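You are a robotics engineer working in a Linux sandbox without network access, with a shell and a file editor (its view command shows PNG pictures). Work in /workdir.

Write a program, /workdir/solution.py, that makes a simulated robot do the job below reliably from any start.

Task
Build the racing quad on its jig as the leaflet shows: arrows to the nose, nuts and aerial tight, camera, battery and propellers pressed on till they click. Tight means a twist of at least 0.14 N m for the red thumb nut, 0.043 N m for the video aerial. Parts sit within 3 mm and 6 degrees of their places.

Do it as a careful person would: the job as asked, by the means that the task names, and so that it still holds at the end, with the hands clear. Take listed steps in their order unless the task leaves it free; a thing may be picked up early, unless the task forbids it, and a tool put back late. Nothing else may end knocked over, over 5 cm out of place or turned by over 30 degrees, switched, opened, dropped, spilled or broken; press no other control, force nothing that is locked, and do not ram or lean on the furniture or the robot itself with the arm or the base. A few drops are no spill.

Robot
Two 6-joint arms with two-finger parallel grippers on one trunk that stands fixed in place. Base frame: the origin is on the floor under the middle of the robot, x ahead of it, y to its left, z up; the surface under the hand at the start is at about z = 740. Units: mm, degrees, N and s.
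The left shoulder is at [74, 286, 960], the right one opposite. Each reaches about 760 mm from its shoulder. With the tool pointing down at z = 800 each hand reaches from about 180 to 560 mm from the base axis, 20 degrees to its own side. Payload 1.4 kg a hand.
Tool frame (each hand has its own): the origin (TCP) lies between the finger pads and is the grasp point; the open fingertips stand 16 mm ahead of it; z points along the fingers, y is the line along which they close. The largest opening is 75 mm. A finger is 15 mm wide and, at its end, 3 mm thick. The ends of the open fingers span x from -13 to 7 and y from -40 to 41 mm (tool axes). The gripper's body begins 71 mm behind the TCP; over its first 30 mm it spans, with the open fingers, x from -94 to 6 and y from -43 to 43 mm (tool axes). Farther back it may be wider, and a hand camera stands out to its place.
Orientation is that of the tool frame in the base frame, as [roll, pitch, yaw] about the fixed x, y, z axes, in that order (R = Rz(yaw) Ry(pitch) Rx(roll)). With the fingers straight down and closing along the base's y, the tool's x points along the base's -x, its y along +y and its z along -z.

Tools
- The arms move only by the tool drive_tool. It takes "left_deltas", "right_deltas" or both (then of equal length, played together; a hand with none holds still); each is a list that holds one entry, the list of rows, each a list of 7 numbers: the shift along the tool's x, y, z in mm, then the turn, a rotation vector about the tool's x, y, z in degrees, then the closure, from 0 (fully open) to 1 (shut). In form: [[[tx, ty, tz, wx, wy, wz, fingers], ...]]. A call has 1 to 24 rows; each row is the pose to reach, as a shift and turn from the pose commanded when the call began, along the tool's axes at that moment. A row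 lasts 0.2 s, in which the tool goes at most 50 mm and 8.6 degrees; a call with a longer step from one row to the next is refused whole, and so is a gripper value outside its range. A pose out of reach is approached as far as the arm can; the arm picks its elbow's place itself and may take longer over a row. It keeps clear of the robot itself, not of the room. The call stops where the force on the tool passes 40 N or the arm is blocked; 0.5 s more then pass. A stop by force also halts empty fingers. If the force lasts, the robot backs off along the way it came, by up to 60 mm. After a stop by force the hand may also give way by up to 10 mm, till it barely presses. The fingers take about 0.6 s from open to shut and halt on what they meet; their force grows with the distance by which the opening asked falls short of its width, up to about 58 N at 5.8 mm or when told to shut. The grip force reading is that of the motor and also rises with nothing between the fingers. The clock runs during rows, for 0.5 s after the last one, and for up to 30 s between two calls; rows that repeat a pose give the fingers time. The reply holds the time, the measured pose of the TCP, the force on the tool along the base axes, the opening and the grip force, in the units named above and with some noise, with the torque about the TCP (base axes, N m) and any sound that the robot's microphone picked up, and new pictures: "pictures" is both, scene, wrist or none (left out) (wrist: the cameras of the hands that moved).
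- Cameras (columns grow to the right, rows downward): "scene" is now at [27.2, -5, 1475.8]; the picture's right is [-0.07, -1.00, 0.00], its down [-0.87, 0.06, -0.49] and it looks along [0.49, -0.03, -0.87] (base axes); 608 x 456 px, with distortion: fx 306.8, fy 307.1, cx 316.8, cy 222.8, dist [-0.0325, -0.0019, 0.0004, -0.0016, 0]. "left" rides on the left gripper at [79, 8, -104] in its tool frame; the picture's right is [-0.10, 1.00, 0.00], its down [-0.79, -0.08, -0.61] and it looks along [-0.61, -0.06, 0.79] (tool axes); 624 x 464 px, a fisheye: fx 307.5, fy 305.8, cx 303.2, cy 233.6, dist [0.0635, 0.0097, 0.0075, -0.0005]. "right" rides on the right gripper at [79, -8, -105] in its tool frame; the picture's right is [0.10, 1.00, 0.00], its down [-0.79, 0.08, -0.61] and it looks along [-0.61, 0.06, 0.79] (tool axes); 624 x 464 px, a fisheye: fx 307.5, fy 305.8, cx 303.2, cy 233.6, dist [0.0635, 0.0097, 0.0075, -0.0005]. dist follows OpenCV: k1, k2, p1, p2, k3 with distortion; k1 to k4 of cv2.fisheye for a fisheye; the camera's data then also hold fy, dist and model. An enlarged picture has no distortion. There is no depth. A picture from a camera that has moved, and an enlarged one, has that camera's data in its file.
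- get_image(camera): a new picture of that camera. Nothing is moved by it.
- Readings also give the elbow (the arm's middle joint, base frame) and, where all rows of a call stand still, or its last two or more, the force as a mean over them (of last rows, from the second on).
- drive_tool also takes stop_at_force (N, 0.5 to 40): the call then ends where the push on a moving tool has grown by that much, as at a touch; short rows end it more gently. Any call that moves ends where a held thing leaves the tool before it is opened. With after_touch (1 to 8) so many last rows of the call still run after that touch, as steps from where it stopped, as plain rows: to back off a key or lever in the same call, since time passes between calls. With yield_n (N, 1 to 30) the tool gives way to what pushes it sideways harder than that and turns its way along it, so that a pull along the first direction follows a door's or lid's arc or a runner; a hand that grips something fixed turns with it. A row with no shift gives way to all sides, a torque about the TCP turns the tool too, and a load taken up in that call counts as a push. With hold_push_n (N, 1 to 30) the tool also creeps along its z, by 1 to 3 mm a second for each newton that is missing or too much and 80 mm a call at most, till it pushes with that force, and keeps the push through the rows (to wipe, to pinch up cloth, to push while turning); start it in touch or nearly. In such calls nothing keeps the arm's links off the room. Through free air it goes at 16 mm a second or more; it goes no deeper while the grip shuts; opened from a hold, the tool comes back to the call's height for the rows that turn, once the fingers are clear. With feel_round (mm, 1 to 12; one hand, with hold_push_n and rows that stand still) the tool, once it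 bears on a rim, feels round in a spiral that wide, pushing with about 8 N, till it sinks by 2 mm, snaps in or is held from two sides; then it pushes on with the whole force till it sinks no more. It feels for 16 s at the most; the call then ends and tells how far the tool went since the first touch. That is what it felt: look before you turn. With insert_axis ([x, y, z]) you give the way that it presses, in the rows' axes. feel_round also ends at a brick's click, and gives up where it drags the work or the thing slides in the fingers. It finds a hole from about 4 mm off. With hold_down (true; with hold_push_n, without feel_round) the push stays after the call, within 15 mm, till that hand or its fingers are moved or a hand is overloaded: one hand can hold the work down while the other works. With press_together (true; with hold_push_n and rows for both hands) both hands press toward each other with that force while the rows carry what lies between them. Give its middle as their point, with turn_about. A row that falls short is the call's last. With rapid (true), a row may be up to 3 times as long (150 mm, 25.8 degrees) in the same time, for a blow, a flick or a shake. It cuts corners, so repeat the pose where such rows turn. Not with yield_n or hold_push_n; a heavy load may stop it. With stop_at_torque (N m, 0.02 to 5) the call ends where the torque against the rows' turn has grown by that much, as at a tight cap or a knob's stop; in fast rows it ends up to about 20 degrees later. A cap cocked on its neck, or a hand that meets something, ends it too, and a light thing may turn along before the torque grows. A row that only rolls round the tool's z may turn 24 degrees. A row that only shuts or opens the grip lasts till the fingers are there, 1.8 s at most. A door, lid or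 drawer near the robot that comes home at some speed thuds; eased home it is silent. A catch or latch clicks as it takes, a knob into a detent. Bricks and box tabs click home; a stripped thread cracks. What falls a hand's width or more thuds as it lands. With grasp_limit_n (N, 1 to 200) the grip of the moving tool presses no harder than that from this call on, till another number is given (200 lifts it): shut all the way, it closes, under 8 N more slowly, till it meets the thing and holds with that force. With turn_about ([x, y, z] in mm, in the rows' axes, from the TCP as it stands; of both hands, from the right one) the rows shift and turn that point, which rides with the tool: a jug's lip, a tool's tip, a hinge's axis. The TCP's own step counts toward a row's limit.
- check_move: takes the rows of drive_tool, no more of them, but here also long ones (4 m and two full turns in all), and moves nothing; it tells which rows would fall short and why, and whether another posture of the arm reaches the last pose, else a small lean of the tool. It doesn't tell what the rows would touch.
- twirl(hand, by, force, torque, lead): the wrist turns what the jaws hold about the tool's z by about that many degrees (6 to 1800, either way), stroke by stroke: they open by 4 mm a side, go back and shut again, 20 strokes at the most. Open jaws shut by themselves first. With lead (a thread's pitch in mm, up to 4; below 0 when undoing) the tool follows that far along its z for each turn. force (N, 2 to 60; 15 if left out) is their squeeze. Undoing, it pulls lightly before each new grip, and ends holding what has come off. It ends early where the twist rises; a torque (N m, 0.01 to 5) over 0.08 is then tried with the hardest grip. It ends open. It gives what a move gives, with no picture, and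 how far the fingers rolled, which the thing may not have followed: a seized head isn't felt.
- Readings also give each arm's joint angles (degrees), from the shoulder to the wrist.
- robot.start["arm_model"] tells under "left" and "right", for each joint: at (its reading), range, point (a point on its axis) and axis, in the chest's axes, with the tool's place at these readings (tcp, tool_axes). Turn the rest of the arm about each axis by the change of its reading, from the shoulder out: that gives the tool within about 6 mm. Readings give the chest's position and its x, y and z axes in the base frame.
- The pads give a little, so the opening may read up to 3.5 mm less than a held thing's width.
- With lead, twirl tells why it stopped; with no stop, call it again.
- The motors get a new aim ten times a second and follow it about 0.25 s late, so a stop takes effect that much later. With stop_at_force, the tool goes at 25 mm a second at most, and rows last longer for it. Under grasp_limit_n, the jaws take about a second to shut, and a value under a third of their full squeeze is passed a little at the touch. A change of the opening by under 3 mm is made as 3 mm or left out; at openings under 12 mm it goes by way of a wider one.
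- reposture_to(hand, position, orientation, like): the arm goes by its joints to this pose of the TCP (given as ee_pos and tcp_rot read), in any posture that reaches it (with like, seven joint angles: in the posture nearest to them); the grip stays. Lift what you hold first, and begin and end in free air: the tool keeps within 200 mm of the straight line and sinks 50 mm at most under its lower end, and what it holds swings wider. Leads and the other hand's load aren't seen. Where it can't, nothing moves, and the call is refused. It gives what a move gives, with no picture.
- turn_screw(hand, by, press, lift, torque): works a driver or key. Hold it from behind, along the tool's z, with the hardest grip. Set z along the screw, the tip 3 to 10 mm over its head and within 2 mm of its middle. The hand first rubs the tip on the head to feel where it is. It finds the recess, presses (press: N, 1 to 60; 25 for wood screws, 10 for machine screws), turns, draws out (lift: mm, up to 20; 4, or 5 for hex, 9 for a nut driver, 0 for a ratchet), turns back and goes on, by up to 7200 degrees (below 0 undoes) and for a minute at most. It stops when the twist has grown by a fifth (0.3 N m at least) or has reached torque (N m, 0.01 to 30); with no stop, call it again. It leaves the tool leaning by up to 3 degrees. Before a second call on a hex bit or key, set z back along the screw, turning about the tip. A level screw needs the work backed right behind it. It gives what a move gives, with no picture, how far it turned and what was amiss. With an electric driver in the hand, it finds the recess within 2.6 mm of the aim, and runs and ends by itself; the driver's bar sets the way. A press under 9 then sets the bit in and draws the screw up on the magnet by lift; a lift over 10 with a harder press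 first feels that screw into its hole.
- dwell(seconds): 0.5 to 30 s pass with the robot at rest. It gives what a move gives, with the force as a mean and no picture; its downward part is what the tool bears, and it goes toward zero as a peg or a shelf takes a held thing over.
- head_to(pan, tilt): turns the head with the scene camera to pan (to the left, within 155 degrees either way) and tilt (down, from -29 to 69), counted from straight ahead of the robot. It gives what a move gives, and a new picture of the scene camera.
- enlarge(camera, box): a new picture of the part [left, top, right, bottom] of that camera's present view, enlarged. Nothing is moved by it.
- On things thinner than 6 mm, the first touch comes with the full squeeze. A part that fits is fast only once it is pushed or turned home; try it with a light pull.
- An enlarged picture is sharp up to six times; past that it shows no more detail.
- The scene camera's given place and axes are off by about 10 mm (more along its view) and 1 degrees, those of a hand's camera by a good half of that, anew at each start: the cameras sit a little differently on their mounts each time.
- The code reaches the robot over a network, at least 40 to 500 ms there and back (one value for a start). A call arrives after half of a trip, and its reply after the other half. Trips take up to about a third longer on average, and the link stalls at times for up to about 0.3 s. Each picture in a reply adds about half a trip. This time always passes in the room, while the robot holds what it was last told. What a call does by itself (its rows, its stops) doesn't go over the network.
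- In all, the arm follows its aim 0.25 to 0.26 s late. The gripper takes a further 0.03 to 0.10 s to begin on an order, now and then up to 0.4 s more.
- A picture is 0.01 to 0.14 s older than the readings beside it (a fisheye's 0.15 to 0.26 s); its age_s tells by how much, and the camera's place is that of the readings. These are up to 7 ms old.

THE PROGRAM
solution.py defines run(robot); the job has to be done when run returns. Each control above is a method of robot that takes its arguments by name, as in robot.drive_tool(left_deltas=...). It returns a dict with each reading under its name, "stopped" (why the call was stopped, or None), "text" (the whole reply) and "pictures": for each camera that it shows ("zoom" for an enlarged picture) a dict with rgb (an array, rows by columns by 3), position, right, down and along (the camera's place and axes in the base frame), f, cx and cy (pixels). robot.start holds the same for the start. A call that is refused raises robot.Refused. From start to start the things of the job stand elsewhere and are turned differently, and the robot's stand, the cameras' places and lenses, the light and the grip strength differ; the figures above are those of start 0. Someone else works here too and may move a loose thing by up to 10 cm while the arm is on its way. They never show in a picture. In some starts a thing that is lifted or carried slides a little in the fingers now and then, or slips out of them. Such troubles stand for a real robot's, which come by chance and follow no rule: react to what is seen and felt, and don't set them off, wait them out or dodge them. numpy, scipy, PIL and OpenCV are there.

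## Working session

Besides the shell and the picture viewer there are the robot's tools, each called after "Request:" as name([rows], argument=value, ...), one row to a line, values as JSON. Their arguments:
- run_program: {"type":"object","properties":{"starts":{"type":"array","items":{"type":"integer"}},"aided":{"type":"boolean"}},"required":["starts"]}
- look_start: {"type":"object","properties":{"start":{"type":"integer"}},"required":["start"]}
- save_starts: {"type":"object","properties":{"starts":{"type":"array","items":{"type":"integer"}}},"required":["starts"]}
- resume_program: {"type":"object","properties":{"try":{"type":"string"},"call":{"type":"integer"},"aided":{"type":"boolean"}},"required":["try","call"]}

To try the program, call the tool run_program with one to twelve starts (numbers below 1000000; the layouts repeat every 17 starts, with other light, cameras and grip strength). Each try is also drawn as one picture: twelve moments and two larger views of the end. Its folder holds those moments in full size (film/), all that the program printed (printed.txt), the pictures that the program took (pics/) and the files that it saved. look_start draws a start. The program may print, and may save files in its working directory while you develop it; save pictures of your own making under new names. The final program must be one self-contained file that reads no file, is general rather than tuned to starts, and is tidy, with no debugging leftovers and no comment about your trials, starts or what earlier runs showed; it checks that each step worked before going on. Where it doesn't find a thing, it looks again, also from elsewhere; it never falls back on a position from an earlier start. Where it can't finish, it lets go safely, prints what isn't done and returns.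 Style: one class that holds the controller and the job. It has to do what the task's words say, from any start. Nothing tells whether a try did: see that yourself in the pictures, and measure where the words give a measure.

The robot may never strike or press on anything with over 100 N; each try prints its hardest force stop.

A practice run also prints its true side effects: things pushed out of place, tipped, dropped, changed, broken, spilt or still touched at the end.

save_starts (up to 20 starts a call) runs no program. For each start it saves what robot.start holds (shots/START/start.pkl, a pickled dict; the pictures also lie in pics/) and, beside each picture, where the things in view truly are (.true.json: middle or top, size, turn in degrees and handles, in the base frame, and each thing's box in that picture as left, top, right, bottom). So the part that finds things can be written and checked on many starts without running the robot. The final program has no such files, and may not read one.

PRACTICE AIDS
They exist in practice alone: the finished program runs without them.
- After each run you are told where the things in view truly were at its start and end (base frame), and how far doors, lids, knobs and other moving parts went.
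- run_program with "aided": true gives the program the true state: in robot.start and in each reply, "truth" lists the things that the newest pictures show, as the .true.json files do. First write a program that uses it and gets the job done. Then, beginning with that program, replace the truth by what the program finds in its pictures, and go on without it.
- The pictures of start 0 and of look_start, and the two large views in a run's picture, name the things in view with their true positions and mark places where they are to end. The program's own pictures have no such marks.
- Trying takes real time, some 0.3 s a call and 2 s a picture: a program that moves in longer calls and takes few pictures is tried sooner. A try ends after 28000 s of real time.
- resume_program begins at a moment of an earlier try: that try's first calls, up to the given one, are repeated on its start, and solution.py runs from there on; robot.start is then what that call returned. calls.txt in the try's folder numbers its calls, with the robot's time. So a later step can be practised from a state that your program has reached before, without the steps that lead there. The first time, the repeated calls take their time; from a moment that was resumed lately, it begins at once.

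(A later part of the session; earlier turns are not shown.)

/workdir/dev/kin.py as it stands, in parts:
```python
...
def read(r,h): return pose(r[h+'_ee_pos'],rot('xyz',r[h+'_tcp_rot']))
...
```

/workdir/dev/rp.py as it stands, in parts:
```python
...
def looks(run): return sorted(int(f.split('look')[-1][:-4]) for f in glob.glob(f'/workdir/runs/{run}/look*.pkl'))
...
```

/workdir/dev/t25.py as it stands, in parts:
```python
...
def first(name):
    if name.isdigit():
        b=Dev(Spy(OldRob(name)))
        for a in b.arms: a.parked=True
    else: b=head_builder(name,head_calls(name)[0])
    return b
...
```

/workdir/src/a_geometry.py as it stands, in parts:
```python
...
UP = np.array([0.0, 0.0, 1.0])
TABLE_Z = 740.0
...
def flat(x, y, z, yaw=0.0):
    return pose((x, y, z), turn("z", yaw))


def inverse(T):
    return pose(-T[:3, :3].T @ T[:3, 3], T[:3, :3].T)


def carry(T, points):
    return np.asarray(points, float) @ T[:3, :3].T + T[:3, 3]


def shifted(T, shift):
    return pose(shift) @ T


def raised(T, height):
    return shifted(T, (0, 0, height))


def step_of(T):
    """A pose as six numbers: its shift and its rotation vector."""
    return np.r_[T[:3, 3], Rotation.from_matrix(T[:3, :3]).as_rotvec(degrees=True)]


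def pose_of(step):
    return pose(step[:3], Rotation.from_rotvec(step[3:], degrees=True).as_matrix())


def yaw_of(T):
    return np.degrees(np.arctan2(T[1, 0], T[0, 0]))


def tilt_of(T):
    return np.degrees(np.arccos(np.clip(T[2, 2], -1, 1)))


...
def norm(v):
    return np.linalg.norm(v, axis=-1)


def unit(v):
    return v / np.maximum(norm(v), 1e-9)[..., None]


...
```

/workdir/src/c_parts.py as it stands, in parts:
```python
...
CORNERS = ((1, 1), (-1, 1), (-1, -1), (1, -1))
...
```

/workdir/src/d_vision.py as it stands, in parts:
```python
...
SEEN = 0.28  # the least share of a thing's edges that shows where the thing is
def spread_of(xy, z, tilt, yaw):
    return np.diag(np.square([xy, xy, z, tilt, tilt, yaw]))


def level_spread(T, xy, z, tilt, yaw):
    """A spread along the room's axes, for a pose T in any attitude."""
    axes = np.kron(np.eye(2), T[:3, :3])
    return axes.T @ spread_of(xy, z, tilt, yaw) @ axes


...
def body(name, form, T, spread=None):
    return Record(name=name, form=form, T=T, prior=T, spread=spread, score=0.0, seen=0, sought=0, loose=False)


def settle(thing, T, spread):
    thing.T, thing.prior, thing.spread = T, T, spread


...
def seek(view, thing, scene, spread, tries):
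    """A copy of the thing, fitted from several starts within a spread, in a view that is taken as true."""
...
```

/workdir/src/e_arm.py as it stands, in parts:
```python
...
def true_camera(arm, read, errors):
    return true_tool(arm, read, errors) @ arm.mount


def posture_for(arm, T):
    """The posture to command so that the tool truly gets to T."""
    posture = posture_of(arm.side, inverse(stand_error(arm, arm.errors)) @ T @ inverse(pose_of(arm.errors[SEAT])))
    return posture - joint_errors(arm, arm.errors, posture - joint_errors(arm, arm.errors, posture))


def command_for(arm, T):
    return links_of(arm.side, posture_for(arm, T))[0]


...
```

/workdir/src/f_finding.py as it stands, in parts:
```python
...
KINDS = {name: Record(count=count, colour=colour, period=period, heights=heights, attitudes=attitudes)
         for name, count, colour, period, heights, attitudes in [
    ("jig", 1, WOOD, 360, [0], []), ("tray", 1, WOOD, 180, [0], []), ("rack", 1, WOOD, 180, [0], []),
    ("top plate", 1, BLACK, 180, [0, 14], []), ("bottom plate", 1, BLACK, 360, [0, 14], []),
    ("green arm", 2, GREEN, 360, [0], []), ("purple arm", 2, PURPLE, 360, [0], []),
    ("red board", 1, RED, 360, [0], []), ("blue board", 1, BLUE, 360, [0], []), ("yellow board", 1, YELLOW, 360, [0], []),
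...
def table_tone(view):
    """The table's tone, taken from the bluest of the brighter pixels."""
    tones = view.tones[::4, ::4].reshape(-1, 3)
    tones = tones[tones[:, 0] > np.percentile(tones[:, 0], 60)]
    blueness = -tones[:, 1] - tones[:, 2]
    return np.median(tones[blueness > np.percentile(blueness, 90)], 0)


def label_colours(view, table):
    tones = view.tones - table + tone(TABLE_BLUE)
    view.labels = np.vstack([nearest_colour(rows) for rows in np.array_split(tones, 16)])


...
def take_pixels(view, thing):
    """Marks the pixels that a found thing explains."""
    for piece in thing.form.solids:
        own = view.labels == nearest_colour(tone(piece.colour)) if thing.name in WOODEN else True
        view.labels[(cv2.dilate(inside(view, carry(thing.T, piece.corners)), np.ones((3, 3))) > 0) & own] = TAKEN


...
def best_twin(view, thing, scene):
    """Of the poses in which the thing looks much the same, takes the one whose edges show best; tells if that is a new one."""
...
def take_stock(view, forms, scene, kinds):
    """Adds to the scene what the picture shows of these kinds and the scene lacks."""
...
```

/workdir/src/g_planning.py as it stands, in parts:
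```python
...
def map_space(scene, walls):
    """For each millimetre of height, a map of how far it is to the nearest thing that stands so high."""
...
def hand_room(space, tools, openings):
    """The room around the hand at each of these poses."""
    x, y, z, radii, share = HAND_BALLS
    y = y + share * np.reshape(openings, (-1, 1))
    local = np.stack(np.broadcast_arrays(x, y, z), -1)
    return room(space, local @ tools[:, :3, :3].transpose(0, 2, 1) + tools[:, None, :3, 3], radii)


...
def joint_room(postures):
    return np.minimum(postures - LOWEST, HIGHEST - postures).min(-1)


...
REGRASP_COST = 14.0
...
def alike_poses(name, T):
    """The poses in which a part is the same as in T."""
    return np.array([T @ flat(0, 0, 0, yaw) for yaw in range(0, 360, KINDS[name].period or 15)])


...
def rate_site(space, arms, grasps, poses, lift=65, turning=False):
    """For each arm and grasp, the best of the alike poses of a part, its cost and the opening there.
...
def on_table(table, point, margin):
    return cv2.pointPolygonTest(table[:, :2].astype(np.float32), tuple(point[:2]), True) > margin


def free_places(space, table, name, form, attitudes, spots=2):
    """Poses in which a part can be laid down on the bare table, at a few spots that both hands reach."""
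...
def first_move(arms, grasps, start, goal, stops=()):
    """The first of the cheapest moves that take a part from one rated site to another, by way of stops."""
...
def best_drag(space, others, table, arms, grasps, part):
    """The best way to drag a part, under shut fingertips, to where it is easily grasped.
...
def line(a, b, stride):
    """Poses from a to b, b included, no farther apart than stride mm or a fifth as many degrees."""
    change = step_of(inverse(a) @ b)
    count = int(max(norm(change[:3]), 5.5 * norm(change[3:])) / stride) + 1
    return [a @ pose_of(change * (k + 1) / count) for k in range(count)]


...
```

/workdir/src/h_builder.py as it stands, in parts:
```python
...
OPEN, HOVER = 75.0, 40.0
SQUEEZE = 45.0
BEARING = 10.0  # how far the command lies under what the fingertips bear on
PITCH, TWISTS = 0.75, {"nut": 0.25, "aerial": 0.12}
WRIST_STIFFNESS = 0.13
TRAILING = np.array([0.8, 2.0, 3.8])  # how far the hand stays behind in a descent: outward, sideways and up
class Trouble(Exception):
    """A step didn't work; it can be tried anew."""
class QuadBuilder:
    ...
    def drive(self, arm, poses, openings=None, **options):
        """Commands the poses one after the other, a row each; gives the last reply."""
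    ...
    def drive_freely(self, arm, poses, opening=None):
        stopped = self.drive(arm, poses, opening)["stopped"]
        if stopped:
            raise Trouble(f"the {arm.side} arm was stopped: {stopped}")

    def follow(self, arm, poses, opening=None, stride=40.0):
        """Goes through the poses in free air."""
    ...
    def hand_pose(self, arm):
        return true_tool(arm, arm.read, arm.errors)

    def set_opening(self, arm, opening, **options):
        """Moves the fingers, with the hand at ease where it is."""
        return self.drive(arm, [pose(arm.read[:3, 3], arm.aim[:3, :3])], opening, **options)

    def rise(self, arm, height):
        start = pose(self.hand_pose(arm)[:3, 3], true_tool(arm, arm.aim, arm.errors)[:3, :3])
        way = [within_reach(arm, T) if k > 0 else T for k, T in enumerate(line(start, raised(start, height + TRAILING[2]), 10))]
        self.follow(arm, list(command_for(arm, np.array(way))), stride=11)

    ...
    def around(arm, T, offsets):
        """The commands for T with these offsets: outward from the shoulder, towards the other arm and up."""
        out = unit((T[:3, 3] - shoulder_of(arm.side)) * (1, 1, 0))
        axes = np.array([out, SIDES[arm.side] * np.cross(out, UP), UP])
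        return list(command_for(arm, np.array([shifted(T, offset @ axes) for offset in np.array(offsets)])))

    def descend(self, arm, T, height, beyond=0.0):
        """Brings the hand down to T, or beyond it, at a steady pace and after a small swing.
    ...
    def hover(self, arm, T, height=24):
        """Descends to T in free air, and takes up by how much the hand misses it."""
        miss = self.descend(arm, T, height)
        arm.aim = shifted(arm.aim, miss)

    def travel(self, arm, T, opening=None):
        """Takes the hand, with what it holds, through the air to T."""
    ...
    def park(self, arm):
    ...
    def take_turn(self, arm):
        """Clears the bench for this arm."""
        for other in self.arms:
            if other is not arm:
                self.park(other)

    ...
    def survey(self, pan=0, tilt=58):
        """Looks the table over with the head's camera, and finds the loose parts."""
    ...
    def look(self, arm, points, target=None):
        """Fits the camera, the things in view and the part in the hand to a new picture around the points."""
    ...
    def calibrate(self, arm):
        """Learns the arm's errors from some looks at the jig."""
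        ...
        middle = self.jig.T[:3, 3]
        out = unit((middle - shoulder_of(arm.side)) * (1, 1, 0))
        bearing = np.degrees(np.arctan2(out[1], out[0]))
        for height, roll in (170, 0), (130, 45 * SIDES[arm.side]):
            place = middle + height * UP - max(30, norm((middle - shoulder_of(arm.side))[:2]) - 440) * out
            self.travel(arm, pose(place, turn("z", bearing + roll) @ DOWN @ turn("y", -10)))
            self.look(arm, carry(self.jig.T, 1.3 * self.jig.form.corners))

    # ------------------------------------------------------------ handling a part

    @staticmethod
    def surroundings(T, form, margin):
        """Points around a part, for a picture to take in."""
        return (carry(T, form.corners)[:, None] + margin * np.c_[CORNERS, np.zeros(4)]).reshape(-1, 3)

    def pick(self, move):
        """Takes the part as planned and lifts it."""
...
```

```bash
cd /workdir && cp -r src old/src_0930 && cat dev/rp.py dev/ed.py && python - <<'E'
s=open('src/h_builder.py').read()
a=s.index('    # ------------------------------------------------------------ handling a part')
new='''    def spot(self, arm, point, names):
        """Seeks parts of these kinds in a wide picture around a point."""
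        view = self.look(arm, point + 110 * np.c_[CORNERS, np.zeros(4)])
        label_colours(view, table_tone(view), self.table)
        for thing in self.scene + [rider for rider, _ in view.riders]:
            take_pixels(view, thing)
        self.take_stock(view, names)

    def search(self, seats):
        """Goes over the table with the hands' cameras till the parts for these seats are found."""
        low, high = self.table.min(0), self.table.max(0)
        grid = [np.array([x, y, TABLE_Z]) for x in (low[0] + 120, low[0] + 290) for y in np.arange(low[1] + 100, high[1], 180)]
        grid.sort(key=lambda point: norm(point - self.last_seen))
        for point, rolls in [(self.last_seen, (0, 70, -70)), (self.jig.T[:3, 3], (70, -70))] + [(point, (0,)) for point in grid]:
            for roll in rolls:
                arm, tool = vantage(map_space(self.scene, self.walls), self.arms, point, roll)
                if arm and on_table(self.table, point, -30):
                    self.take_turn(arm)
                    self.travel(arm, tool, OPEN)
                    self.spot(arm, point, self.lacking(seats))
                    if not self.lacking(seats):
                        return
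        raise Trouble(f"a {self.lacking(seats)[0]} was not found")

    # ------------------------------------------------------------ taking a part and laying it down

    @staticmethod
    def surroundings(T, form, margin):
        """Points around a part, for a picture to take in."""
        return (carry(T, form.corners)[:, None] + margin * np.c_[CORNERS, np.zeros(4)]).reshape(-1, 3)

    def forget(self, part):
        self.scene, self.last_seen = [thing for thing in self.scene if thing is not part], part.T[:3, 3]

    def approach(self, arm, part, tool, opening):
        """Brings the hand over a pose at the part, and makes sure of the part from there."""
        self.take_turn(arm)
        self.travel(arm, raised(tool, HOVER + 20), opening)
        self.hover(arm, raised(tool, HOVER))
        view = self.look(arm, self.surroundings(part.T, part.form, 45), part)
        if part.score < SEEN:
            self.forget(part)
            self.spot(arm, self.last_seen, [part.name])
            raise Trouble(f"the {part.name} is not where it was")
        if best_twin(view, part, self.scene):
            raise Trouble(f"the {part.name} lies another way round")

    def take(self, move):
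        """Closes the fingers on the part as planned."""
        arm, part, grasp = move.arm, move.part, move.grasp
        relative, planned = inverse(part.T) @ move.start @ grasp.T, carry(part.T, part.form.middle)
        self.approach(arm, part, part.T @ relative, move.opening)
        if norm(carry(part.T, part.form.middle) - planned) > 15 or tilt_of(part.T @ relative @ inverse(move.start @ grasp.T)) > 8:
            raise Trouble(f"the {part.name} has moved")
        for _ in range(4):
            trailed = self.descend(arm, part.T @ relative, HOVER)
            arm.aim = shifted(arm.aim, np.clip(trailed, -2, 2))
            self.look(arm, self.surroundings(part.T, part.form, 10), part)
            miss = inverse(part.T @ relative) @ self.hand_pose(arm)
            if part.score < SEEN or norm(miss[:3, 3] * (1, 0.7, 1)) < 1.6:
                break
        if norm(miss[:3, 3]) > 3.5:
            raise Trouble(f"the fingers did not get round the {part.name}")
        self.set_opening(arm, 0, grasp_limit_n=SQUEEZE)
        miss = inverse(part.T @ relative) @ self.hand_pose(arm)
        if not (arm.gap > 2 if grasp.rough else -4.5 < arm.gap - grasp.width < 2):
            self.set_opening(arm, move.opening)
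            self.forget(part)
            raise Trouble(f"the {part.name} was not grasped")
        arm.held, arm.width = part, arm.gap
        arm.grip = arm.first_grip = pose_of(step_of(inverse(miss)) * (1, 0, 1, 0, 1, 0)) @ inverse(grasp.T)

    def lift(self, arm):
        """Raises the hand till what it holds is clear of the pins and studs."""
        place = self.held_pose(arm)[:3, 3] if arm.held else self.hand_pose(arm)[:3, 3]
        self.rise(arm, max(HOVER, TABLE_Z + 90 - place[2]) if self.over_jig(place) else HOVER)

    def over_jig(self, point):
        return np.abs(carry(inverse(self.jig.T), point)[:2]).max() < 100

    def drag(self, move):
        """Draws the part over the table with the fingertips on its top."""
        arm, part = move.arm, move.part
        middle = carry(part.T, part.form.middle)
        self.approach(arm, part, move.tool, 0)
        tool = shifted(move.tool, carry(part.T, part.form.middle) - middle)
        self.descend(arm, tool, HOVER, BEARING)
        tool = raised(tool, -BEARING - TRAILING[2])
        self.forget(part)
        self.drive_freely(arm, list(command_for(arm, np.array(line(tool, shifted(tool, move.shift + 8 * unit(move.shift)), 6)))))
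        self.lift(arm)

    def held_pose(self, arm):
        return self.hand_pose(arm) @ arm.grip

    def line_up(self, arm, goal, height, margin=12):
        """Holds the part that high over its goal, which is a function as it follows the looks."""
        part = arm.held
        self.travel(arm, raised(goal() @ inverse(arm.grip), height + 25))
        for _ in range(4):
            self.hover(arm, raised(goal() @ inverse(arm.grip), height))
            view = self.look(arm, np.vstack([self.surroundings(raised(goal(), h), part.form, margin) for h in (height, 0)]))
            miss = step_of(inverse(raised(goal(), height)) @ self.held_pose(arm))
            if norm(miss[:3]) < 3 and norm(miss[3:]) < 2:
                return view.placed and part.score > 0.18
        return False

    def check_room(self, arm, goal):
        """Makes sure that the hand can take the part to its goal, as the part now sits in the fingers."""
        space, tool = map_space([thing for thing in self.scene if thing is not arm.held], self.walls), goal @ inverse(arm.grip)
        if hand_room(space, raised(tool, 1.5)[None], arm.gap).min() < -1 or joint_room(posture_for(arm, tool)) < 0:
            raise Trouble(f"the {arm.held.name} has slid too far in the fingers")

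    def let_go(self, arm, opening):
        arm.held = None
        self.set_opening(arm, opening)

    def lay_down(self, move):
        """Puts the part on the table."""
        arm, part = move.arm, move.part
        if move.grasp.rough:
            self.travel(arm, raised(move.goal @ inverse(arm.grip), 30))
        elif self.line_up(arm, lambda: move.goal, 12, 150):
            self.check_room(arm, move.goal)
        self.descend(arm, raised(move.goal @ inverse(arm.grip), -1), 24)
        place = shifted(move.goal, (self.held_pose(arm) - move.goal)[:3, 3] * (1, 1, 0))
        self.let_go(arm, move.release)
        settle(part, place, level_spread(place, 2, 0.15, 0.15, 3))
        if move.grasp.rough or part.score < SEEN:
            self.forget(part)
        self.lift(arm)

    # ------------------------------------------------------------ seating a part

    def miss_of(self, arm, goal):
        """Looks where the held part is, from its goal."""
        if not self.look(arm, self.surroundings(self.held_pose(arm), arm.held.form, 15)).placed:
            raise Trouble("the hand's camera did not find its bearings")
        return (self.held_pose(arm) - goal())[:3, 3]

    def get_on(self, arm, goal, seat):
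        """Lowers the part till it gets onto its guides, and gives its height then.
        The pictures may mislead by a bias, most of it along the line of sight; each miss rules some biases out."""
        if not self.line_up(arm, goal, seat.entry + 7):
            raise Trouble(f"the {seat.name} could not be lined up")
        sight = unit((self.held_pose(arm) - true_camera(arm, arm.read, arm.errors))[:3, 3])
        draws = np.random.default_rng(len(self.sounds) + self.moves).normal(size=(600, 4))
        biases = 0.6 * draws[:, :3] + 1.6 * draws[:, 3:] * sight
        odds, heights, allowance = np.ones(len(biases)), [], np.zeros(3)
        lead = -0.3 * seat.lean * goal()[:3, 0]
        for _ in range(12):
            self.check_room(arm, goal())
            trailed = self.descend(arm, shifted(goal(), lead + allowance + (seat.entry + 1) * UP) @ inverse(arm.grip), 24, beyond=11)
            miss = self.miss_of(arm, goal) - lead
            if miss[2] < seat.entry - 3 and norm(miss[:2]) < 3.5:
                return miss[2]
            heights.append(miss[2] - seat.entry)
            odds *= np.where(norm((miss - biases)[:, :2]) < 0.9, 0.15, 1)
            weights = odds * (0.2 + np.exp(-0.5 * (np.median(heights) - biases[:, 2]) ** 2))
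            likeliest = biases[np.argmax((norm(biases[:, None, :2] - biases[:, :2]) < 0.9) @ weights)]
            allowance = (likeliest - trailed.clip(-3, 3)) * (1, 1, 0)
        raise Trouble(f"the {seat.name} did not go on")

    def push_home(self, arm, goal, seat, height):
        """Wiggles the part down its guides, and gives the height at which it comes to rest."""
        for depth in (7, 11, 15):
            heights = np.linspace(height - 11, -depth, max(6, int(height / 3)))
            sways = np.linspace(5, 2, len(heights)) * 1j ** np.arange(len(heights))
            tool = goal() @ inverse(arm.grip)
            rows = self.around(arm, shifted(tool, seat.lean * goal()[:3, 0]), np.c_[sways.real, sways.imag, heights])
            self.drive_freely(arm, line(arm.aim, rows[0], 25) + rows[1:] + self.around(arm, tool, [(0, 0, -depth)]))
            height = self.miss_of(arm, goal)[2]
            if height < RESTS[seat.fastening] + 1.5:
                break
        return height

    def put(self, move):
        """Puts the held part on its seat and makes it fast."""
        arm, part, seat = move.arm, move.part, move.seat
        base, height = self.base_of(seat), self.height_on(seat, part)
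        relative = inverse(base.T) @ move.goal

        def goal():
            return base.T @ relative

        self.sounds = ""
        if not np.isfinite(height):
            self.lift(arm)
            height = self.get_on(arm, goal, seat)
        height = self.push_home(arm, goal, seat, height)
        settle(part, raised(goal(), height), spread_of(0.3, 1, 0.3, 1))
        try:
            if seat.fastening == "click":
                self.click(arm, part)
            elif seat.fastening == "thread":
                self.screw(move, goal(), height)
        finally:
            self.let_go(arm, move.release)
        settle(part, goal() if seat.fastening else part.prior, part.spread)
        self.rise(arm, 35)
        self.check_seated(arm, part, goal, seat)

    def check_seated(self, arm, part, goal, seat):
        """Takes the seat as filled if the part is fast there, or is seen to lie home."""
        view = self.look(arm, self.surroundings(goal(), part.form, 25))
        found = seek(view, body(part.name, part.form, goal()), [thing for thing in self.scene if thing is not part], spread_of(0.3, 2.5, 1.5, 1), 4)
        miss = step_of(inverse(goal()) @ found.T)
        if not seat.fastening and (found.score < SEEN or miss[2] > 2.5 or norm(miss[3:]) > 4):
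            settle(part, found.T, found.spread)
            raise Trouble(f"the {part.name} is not home")
        settle(part, found.T if found.score > 0.45 else goal(), spread_of(0.3, 0.3, 0.3, 1))
        part.loose, seat.part = False, part

    def swing(self, arm, goal, hold, start, end, stride):
        """The commands that turn the hand's hold on a part about the goal's axis, from one angle to another."""
        angles = np.linspace(start, end, int(abs(end - start) / stride) + 2)
        return list(command_for(arm, np.array([goal @ flat(0, 0, 0, angle) @ hold for angle in angles])))

    def stroke(self, arm, goal, hold, start, end, **options):
        """Turns the part clockwise; tells if that was stopped, and else how many degrees the hand stays behind."""
        rows = self.swing(arm, raised(goal, -2), hold, start, end, 8.1)
        stopped = self.drive(arm, line(arm.aim, rows[0], 40) + rows[1:] + rows[-1:], **options)["stopped"]
        return stopped, step_of(arm.read @ inverse(arm.aim))[5]

    def grip_anew(self, arm, goal, grasp, angle):
        """Lets go of a part on its thread, turns back above it and takes it again."""
        self.set_opening(arm, grasp.width + 10)
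        rows = self.swing(arm, raised(goal, 26), grasp.T, angle, 0, 17)
        self.drive(arm, [raised(arm.aim, 14), rows[0], *rows], rapid=True)
        for _ in range(4):
            trailed = self.descend(arm, goal @ grasp.T, 24)
            arm.aim = shifted(arm.aim, np.clip(trailed, -2.5, 2.5))
            if norm(trailed) < 2.5:
                break
        self.set_opening(arm, 0, grasp_limit_n=SQUEEZE)

    def screw(self, move, goal, height):
        """Turns the part down its thread, stroke by stroke, till it is tight."""
        arm, part, grasp = move.arm, move.part, move.grasp
        hold, angle, turned, careful, free_lags = inverse(arm.grip), 0.0, 0.0, False, []
        arm.held = None
        while turned < 9 * 360:
            place = raised(goal, max(0.0, height - PITCH * turned / 360))
            if angle < 6 - move.stroke or arm.gap < grasp.width - 5:
                self.grip_anew(arm, place, grasp, angle)
                hold, angle = grasp.T, 0.0
            end = max(angle - 8 if careful else -180, -move.stroke)
            stopped, lag = self.stroke(arm, place, hold, angle, end, **({} if careful else {"stop_at_torque": 0.4 * TWISTS[part.name]}))
            if stopped:
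                end = yaw_of(inverse(goal) @ self.hand_pose(arm) @ inverse(hold))
            elif turned < 720:
                free_lags.append(lag)
            twist = 0 if stopped else WRIST_STIFFNESS * (lag - np.median(free_lags or 1))
            if twist > TWISTS[part.name]:
                return
            angle, turned, careful = end, turned + angle - end, stopped or twist > 0.3 * TWISTS[part.name]
        raise Trouble(f"the {part.name} did not get tight")

    def press(self, arm, force):
        """Pushes straight down till the force is reached, and eases off again."""
        start = arm.aim
        if not self.drive(arm, [raised(start, -5 * k) for k in range(1, 25)], stop_at_force=force)["stopped"]:
            self.follow(arm, [start])

    def click(self, arm, part):
        for force in (20, 27, 34):
            if "snap" not in self.sounds:
                self.press(arm, force)
        if "snap" not in self.sounds:
            raise Trouble(f"the {part.name} did not click")

    # ------------------------------------------------------------ planning

    def base_of(self, seat):
        return seat.base.part if seat.base else self.jig

    def place_of(self, seat):
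        return self.base_of(seat).T @ seat.T

    def height_on(self, seat, part):
        """How high the part sits on the seat's guides; infinite if it isn't on them."""
        misses = [step_of(inverse(self.place_of(seat)) @ T) for T in alike_poses(part.name, part.T) if part.name == seat.name]
        return min([miss[2] for miss in misses if norm(miss[:2]) < 3 and miss[2] < seat.entry - 2 and norm(miss[3:]) < 15], default=np.inf)

    def lacking(self, seats):
        """The kinds of which fewer parts are known than these seats need."""
        names = [seat.name for seat in seats]
        return [name for name in dict.fromkeys(names) if sum(part.loose and part.name == name for part in self.scene) < names.count(name)]

    def plan(self, seats):
        """The next move towards filling one of the seats.  Parts that lie on the jig come first."""
        places = [self.place_of(seat) for seat in seats]
        space = map_space(self.scene + [body(s.name, self.forms[s.name], T) for s, T in zip(seats, places)], self.walls)
        goals = [rate_site(space, self.arms, self.grasps[s.name], alike_poses(s.name, T), s.entry + 38, s.fastening == "thread")
                 for s, T in zip(seats, places)]
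        parts = [part for part in self.scene if part.loose and part.name in [seat.name for seat in seats]]
        parts = [part for part in parts if self.over_jig(part.T[:3, 3])] or parts
        for part, (seat, goal) in product(parts, zip(seats, goals)):
            move = first_move(self.arms, self.grasps[seat.name], goal, goal)
            if np.isfinite(move.cost + self.height_on(seat, part)):
                return Record(**vars(move) | dict(part=part, seat=seat, start=raised(move.goal, self.height_on(seat, part))))
        space = map_space(self.scene, self.walls)
        starts = [rate_site(space, self.arms, self.grasps[part.name], alike_poses(part.name, part.T)) for part in parts]
        best = Record(cost=np.inf, hardship=np.inf)
        for by_stops in (False, True):
            for part, start in zip(parts, starts):
                if by_stops and (best.cost < REGRASP_COST + 6 or not np.isfinite(start.costs).any()):
                    continue
                stops = self.stops_for(part) if by_stops else ()
                for seat, goal, place in zip(seats, goals, places):
                    if seat.name == part.name:
                        move = first_move(self.arms, self.grasps[part.name], start, goal, stops)
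                        move.part, move.seat = part, seat
                        move.cost += (max(T[0, 3] for T in places) - place[0, 3]) / 25
                        best = min(best, move, key=lambda m: m.cost)
        if best.hardship > HARDSHIP:
            best = min([best] + [self.plan_rough(space, part) for part in parts], key=lambda m: m.hardship)
        if not np.isfinite(best.cost):
            raise Trouble(f"no way was found to move the {parts[0].name}")
        return best

    def plan_rough(self, space, part):
        """A way to get the part out of an awkward place."""
        others = map_space([thing for thing in self.scene if thing is not part], self.walls)
        move = best_drag(space, others, self.table, self.arms, self.grasps[part.name], part)
        if move.hardship > 2 * HARDSHIP:
            move = min(move, best_pinch(space, others, self.table, self.arms, part), key=lambda m: m.hardship)
        return move

    def stops_for(self, part):
        """Rated places on the table where the part can be laid down and grasped anew."""
        space = map_space([thing for thing in self.scene if thing is not part], self.walls)
        attitudes = [(0, 0)] + (KINDS[part.name].attitudes[:3] if tilt_of(part.T) > 40 else [])
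        return [rate_site(space, self.arms, self.grasps[part.name], alike_poses(part.name, T))
                for T in free_places(space, self.table, part.name, part.form, attitudes)]

    # ------------------------------------------------------------ the job

    def do_move(self, seats):
        move = self.plan(seats)
        if move.grasp is None:
            return self.drag(move)
        try:
            self.take(move)
            if move.final:
                self.put(move)
            else:
                self.lift(move.arm)
                self.lay_down(move)
        except Trouble:
            move.grasp.cost += 2
            raise

    def set_aside(self, arm):
        """Lays whatever the hand holds on a free spot of the table."""
        space = map_space([thing for thing in self.scene if thing is not arm.held], self.walls)
        grasp = Record(T=inverse(arm.grip), width=arm.width + 1, rough=True)
        move = best_release(space, self.table, arm, arm.held, self.held_pose(arm), grasp)
        if not np.isfinite(move.cost):
            raise Trouble(f"no place was found to lay the {arm.held.name} down")
        self.lay_down(move)

    def clear_hands(self):
        for arm in self.arms:
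            if not arm.parked:
                self.lift(arm)
            if arm.held:
                self.set_aside(arm)

    def prepare(self, seats):
        """Gets the hands empty and the parts for these seats found."""
        if self.upset:
            self.clear_hands()
        if self.upset or self.lacking(seats):
            self.survey()
        for arm in self.arms:
            if not arm.calibrated:
                self.calibrate(arm)
        if self.lacking(seats):
            self.search(seats)
        self.upset = False

    def do_step(self, step):
        """Fills the step's seats, and tries anew after a trouble while the patience lasts."""
        trouble = Trouble("it took too many moves")
        for _ in range(PATIENCE + 4 * len(step)):
            seats = [seat for seat in step if seat.part is None]
            if not seats:
                return
            try:
                self.prepare(seats)
                self.moves += 1
                self.do_move(seats)
            except (Trouble, self.robot.Refused) as error:
                trouble, self.upset = error, True
        if any(seat.part is None for seat in step):
            raise Trouble(trouble)

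    def withdraw(self):
        """Empties the hands and takes them out of the way."""
        for _ in range(3):
            try:
                self.clear_hands()
                for arm in self.arms:
                    self.park(arm)
                return
            except (Trouble, self.robot.Refused):
                continue
        for arm in self.arms:
            if arm.held:
                self.press(arm, 8)
                self.let_go(arm, OPEN)
                self.lift(arm)

    def run(self):
        try:
            for step in self.steps:
                self.do_step(step)
            print("The quad is built.")
        except Trouble as trouble:
            print(f"Stopped: {trouble}. Not done:", ", ".join(seat.name for step in self.steps for seat in step if seat.part is None))
        self.withdraw()


def run(robot):
    QuadBuilder(robot).run()
'''
open('src/h_builder.py','w').write(s[:a]+new)
E
```

```text
# replay of saved looks
import sys,os,glob
os.environ['OMP_NUM_THREADS']='1';os.environ['OPENBLAS_NUM_THREADS']='1'
for _f in sorted(glob.glob('/workdir/src/*.py'))+['/workdir/dev/hook.py']: exec(compile(open(_f).read(),_f,'exec'))
def LOG(*a): print(' '.join(' '.join(map(str,a)).split()))
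def picture(run,n):
    C=[l.split() for l in open(f'/workdir/runs/{run}/calls.txt')];k=sum(c[3].startswith('enlarge') and int(c[0])>n for c in C if c[0].isdigit())
    f=sorted(glob.glob(f'/workdir/runs/{run}/pics/*_zoom.json'))[-1-k][:-5];p=json.load(open(f+'.json'));p={k:np.array(v) if isinstance(v,list) else v for k,v in p.items()};p['rgb']=cv2.imread(f+'.png')[...,::-1].copy();return p
class Rob:
    Refused=KeyError
    def __init__(s,run): s.run=run;s.start=pickle.load(open(f'/workdir/runs/{run}/start.pkl','rb'))
    def enlarge(s,**k): return dict(pictures=dict(zoom=picture(s.run,s.n)))
_B={}
def builder(run,n):
    if 'b' not in _B: _B['b']=Dev(Spy(Rob(run)))
    b=_B['b'];b.robot.r=Rob(run);b.robot.r.n=n;b.robot.n=n-1
    side,points,a,k=load_state(b,f'/workdir/runs/{run}/look{n}.pkl');arm=[x for x in b.arms if x.side==side][0]
    for t in b.scene:
        t.__dict__.setdefault('sought',0)
    return b,arm,points,a,k
def looks(run): return sorted(int(f.split('look')[-1][:-4]) for f in glob.glob(f'/workdir/runs/{run}/look*.pkl'))
def replay(run,n):
    b,arm,points,a,k=builder(run,n)
    try: v=b.look(arm,points,*a,**k)
    except Trouble as e: print('TROUBLE',e);v=None
    return b,arm,v
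def resid(view,things,scene,sc=2):
    im=cv2.resize((np.clip(view.rgb/255,0,1)**.6*255).astype('u1'),None,fx=sc,fy=sc,interpolation=cv2.INTER_CUBIC)
    for t in things:
        s=visible_edges(view,t,scene,500)
        if len(s.points)<4: continue
        find_edges(s,5);m=misses(s)[0];uv=(pixels(view,carry(t.T,s.points))+.5)*sc-.5
        for p,n,d,k in zip(uv,s.normal,m,s.match):
            q=p+n*d*sc*6
            if k>.25: cv2.line(im,tuple((p*16).astype(int)),tuple((q*16).astype(int)),(0,255,0),1,cv2.LINE_AA,4)
            cv2.circle(im,tuple((p*16).astype(int)),20,(255,255,0) if k>.25 else (255,0,255),-1,cv2.LINE_AA,4)
    return im
os.chdir('/workdir/v')
if __name__=='__main__':
    for n in map(int,sys.argv[2:]) if sys.argv[2:] else looks(sys.argv[1]): replay(sys.argv[1],n)
def sub(f,*pairs):
    p='/workdir/'+(f if '/' in f else [x for x in __import__('glob').glob('src/'+f+'*.py',root_dir='/workdir')][0]);s=open(p).read()
    for a,b in zip(pairs[::2],pairs[1::2]):
        if a not in s: print('NOT FOUND in',f,':',a[:70])
        s=s.replace(a,b)
    open(p,'w').write(s)
def between(f,a,b,new):
    p='/workdir/'+(f if '/' in f else [x for x in __import__('glob').glob('src/'+f+'*.py',root_dir='/workdir')][0]);s=open(p).read()
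    i=s.index(a);j=s.index(b,i+1) if b else len(s);open(p,'w').write(s[:i]+new+s[j:])
```

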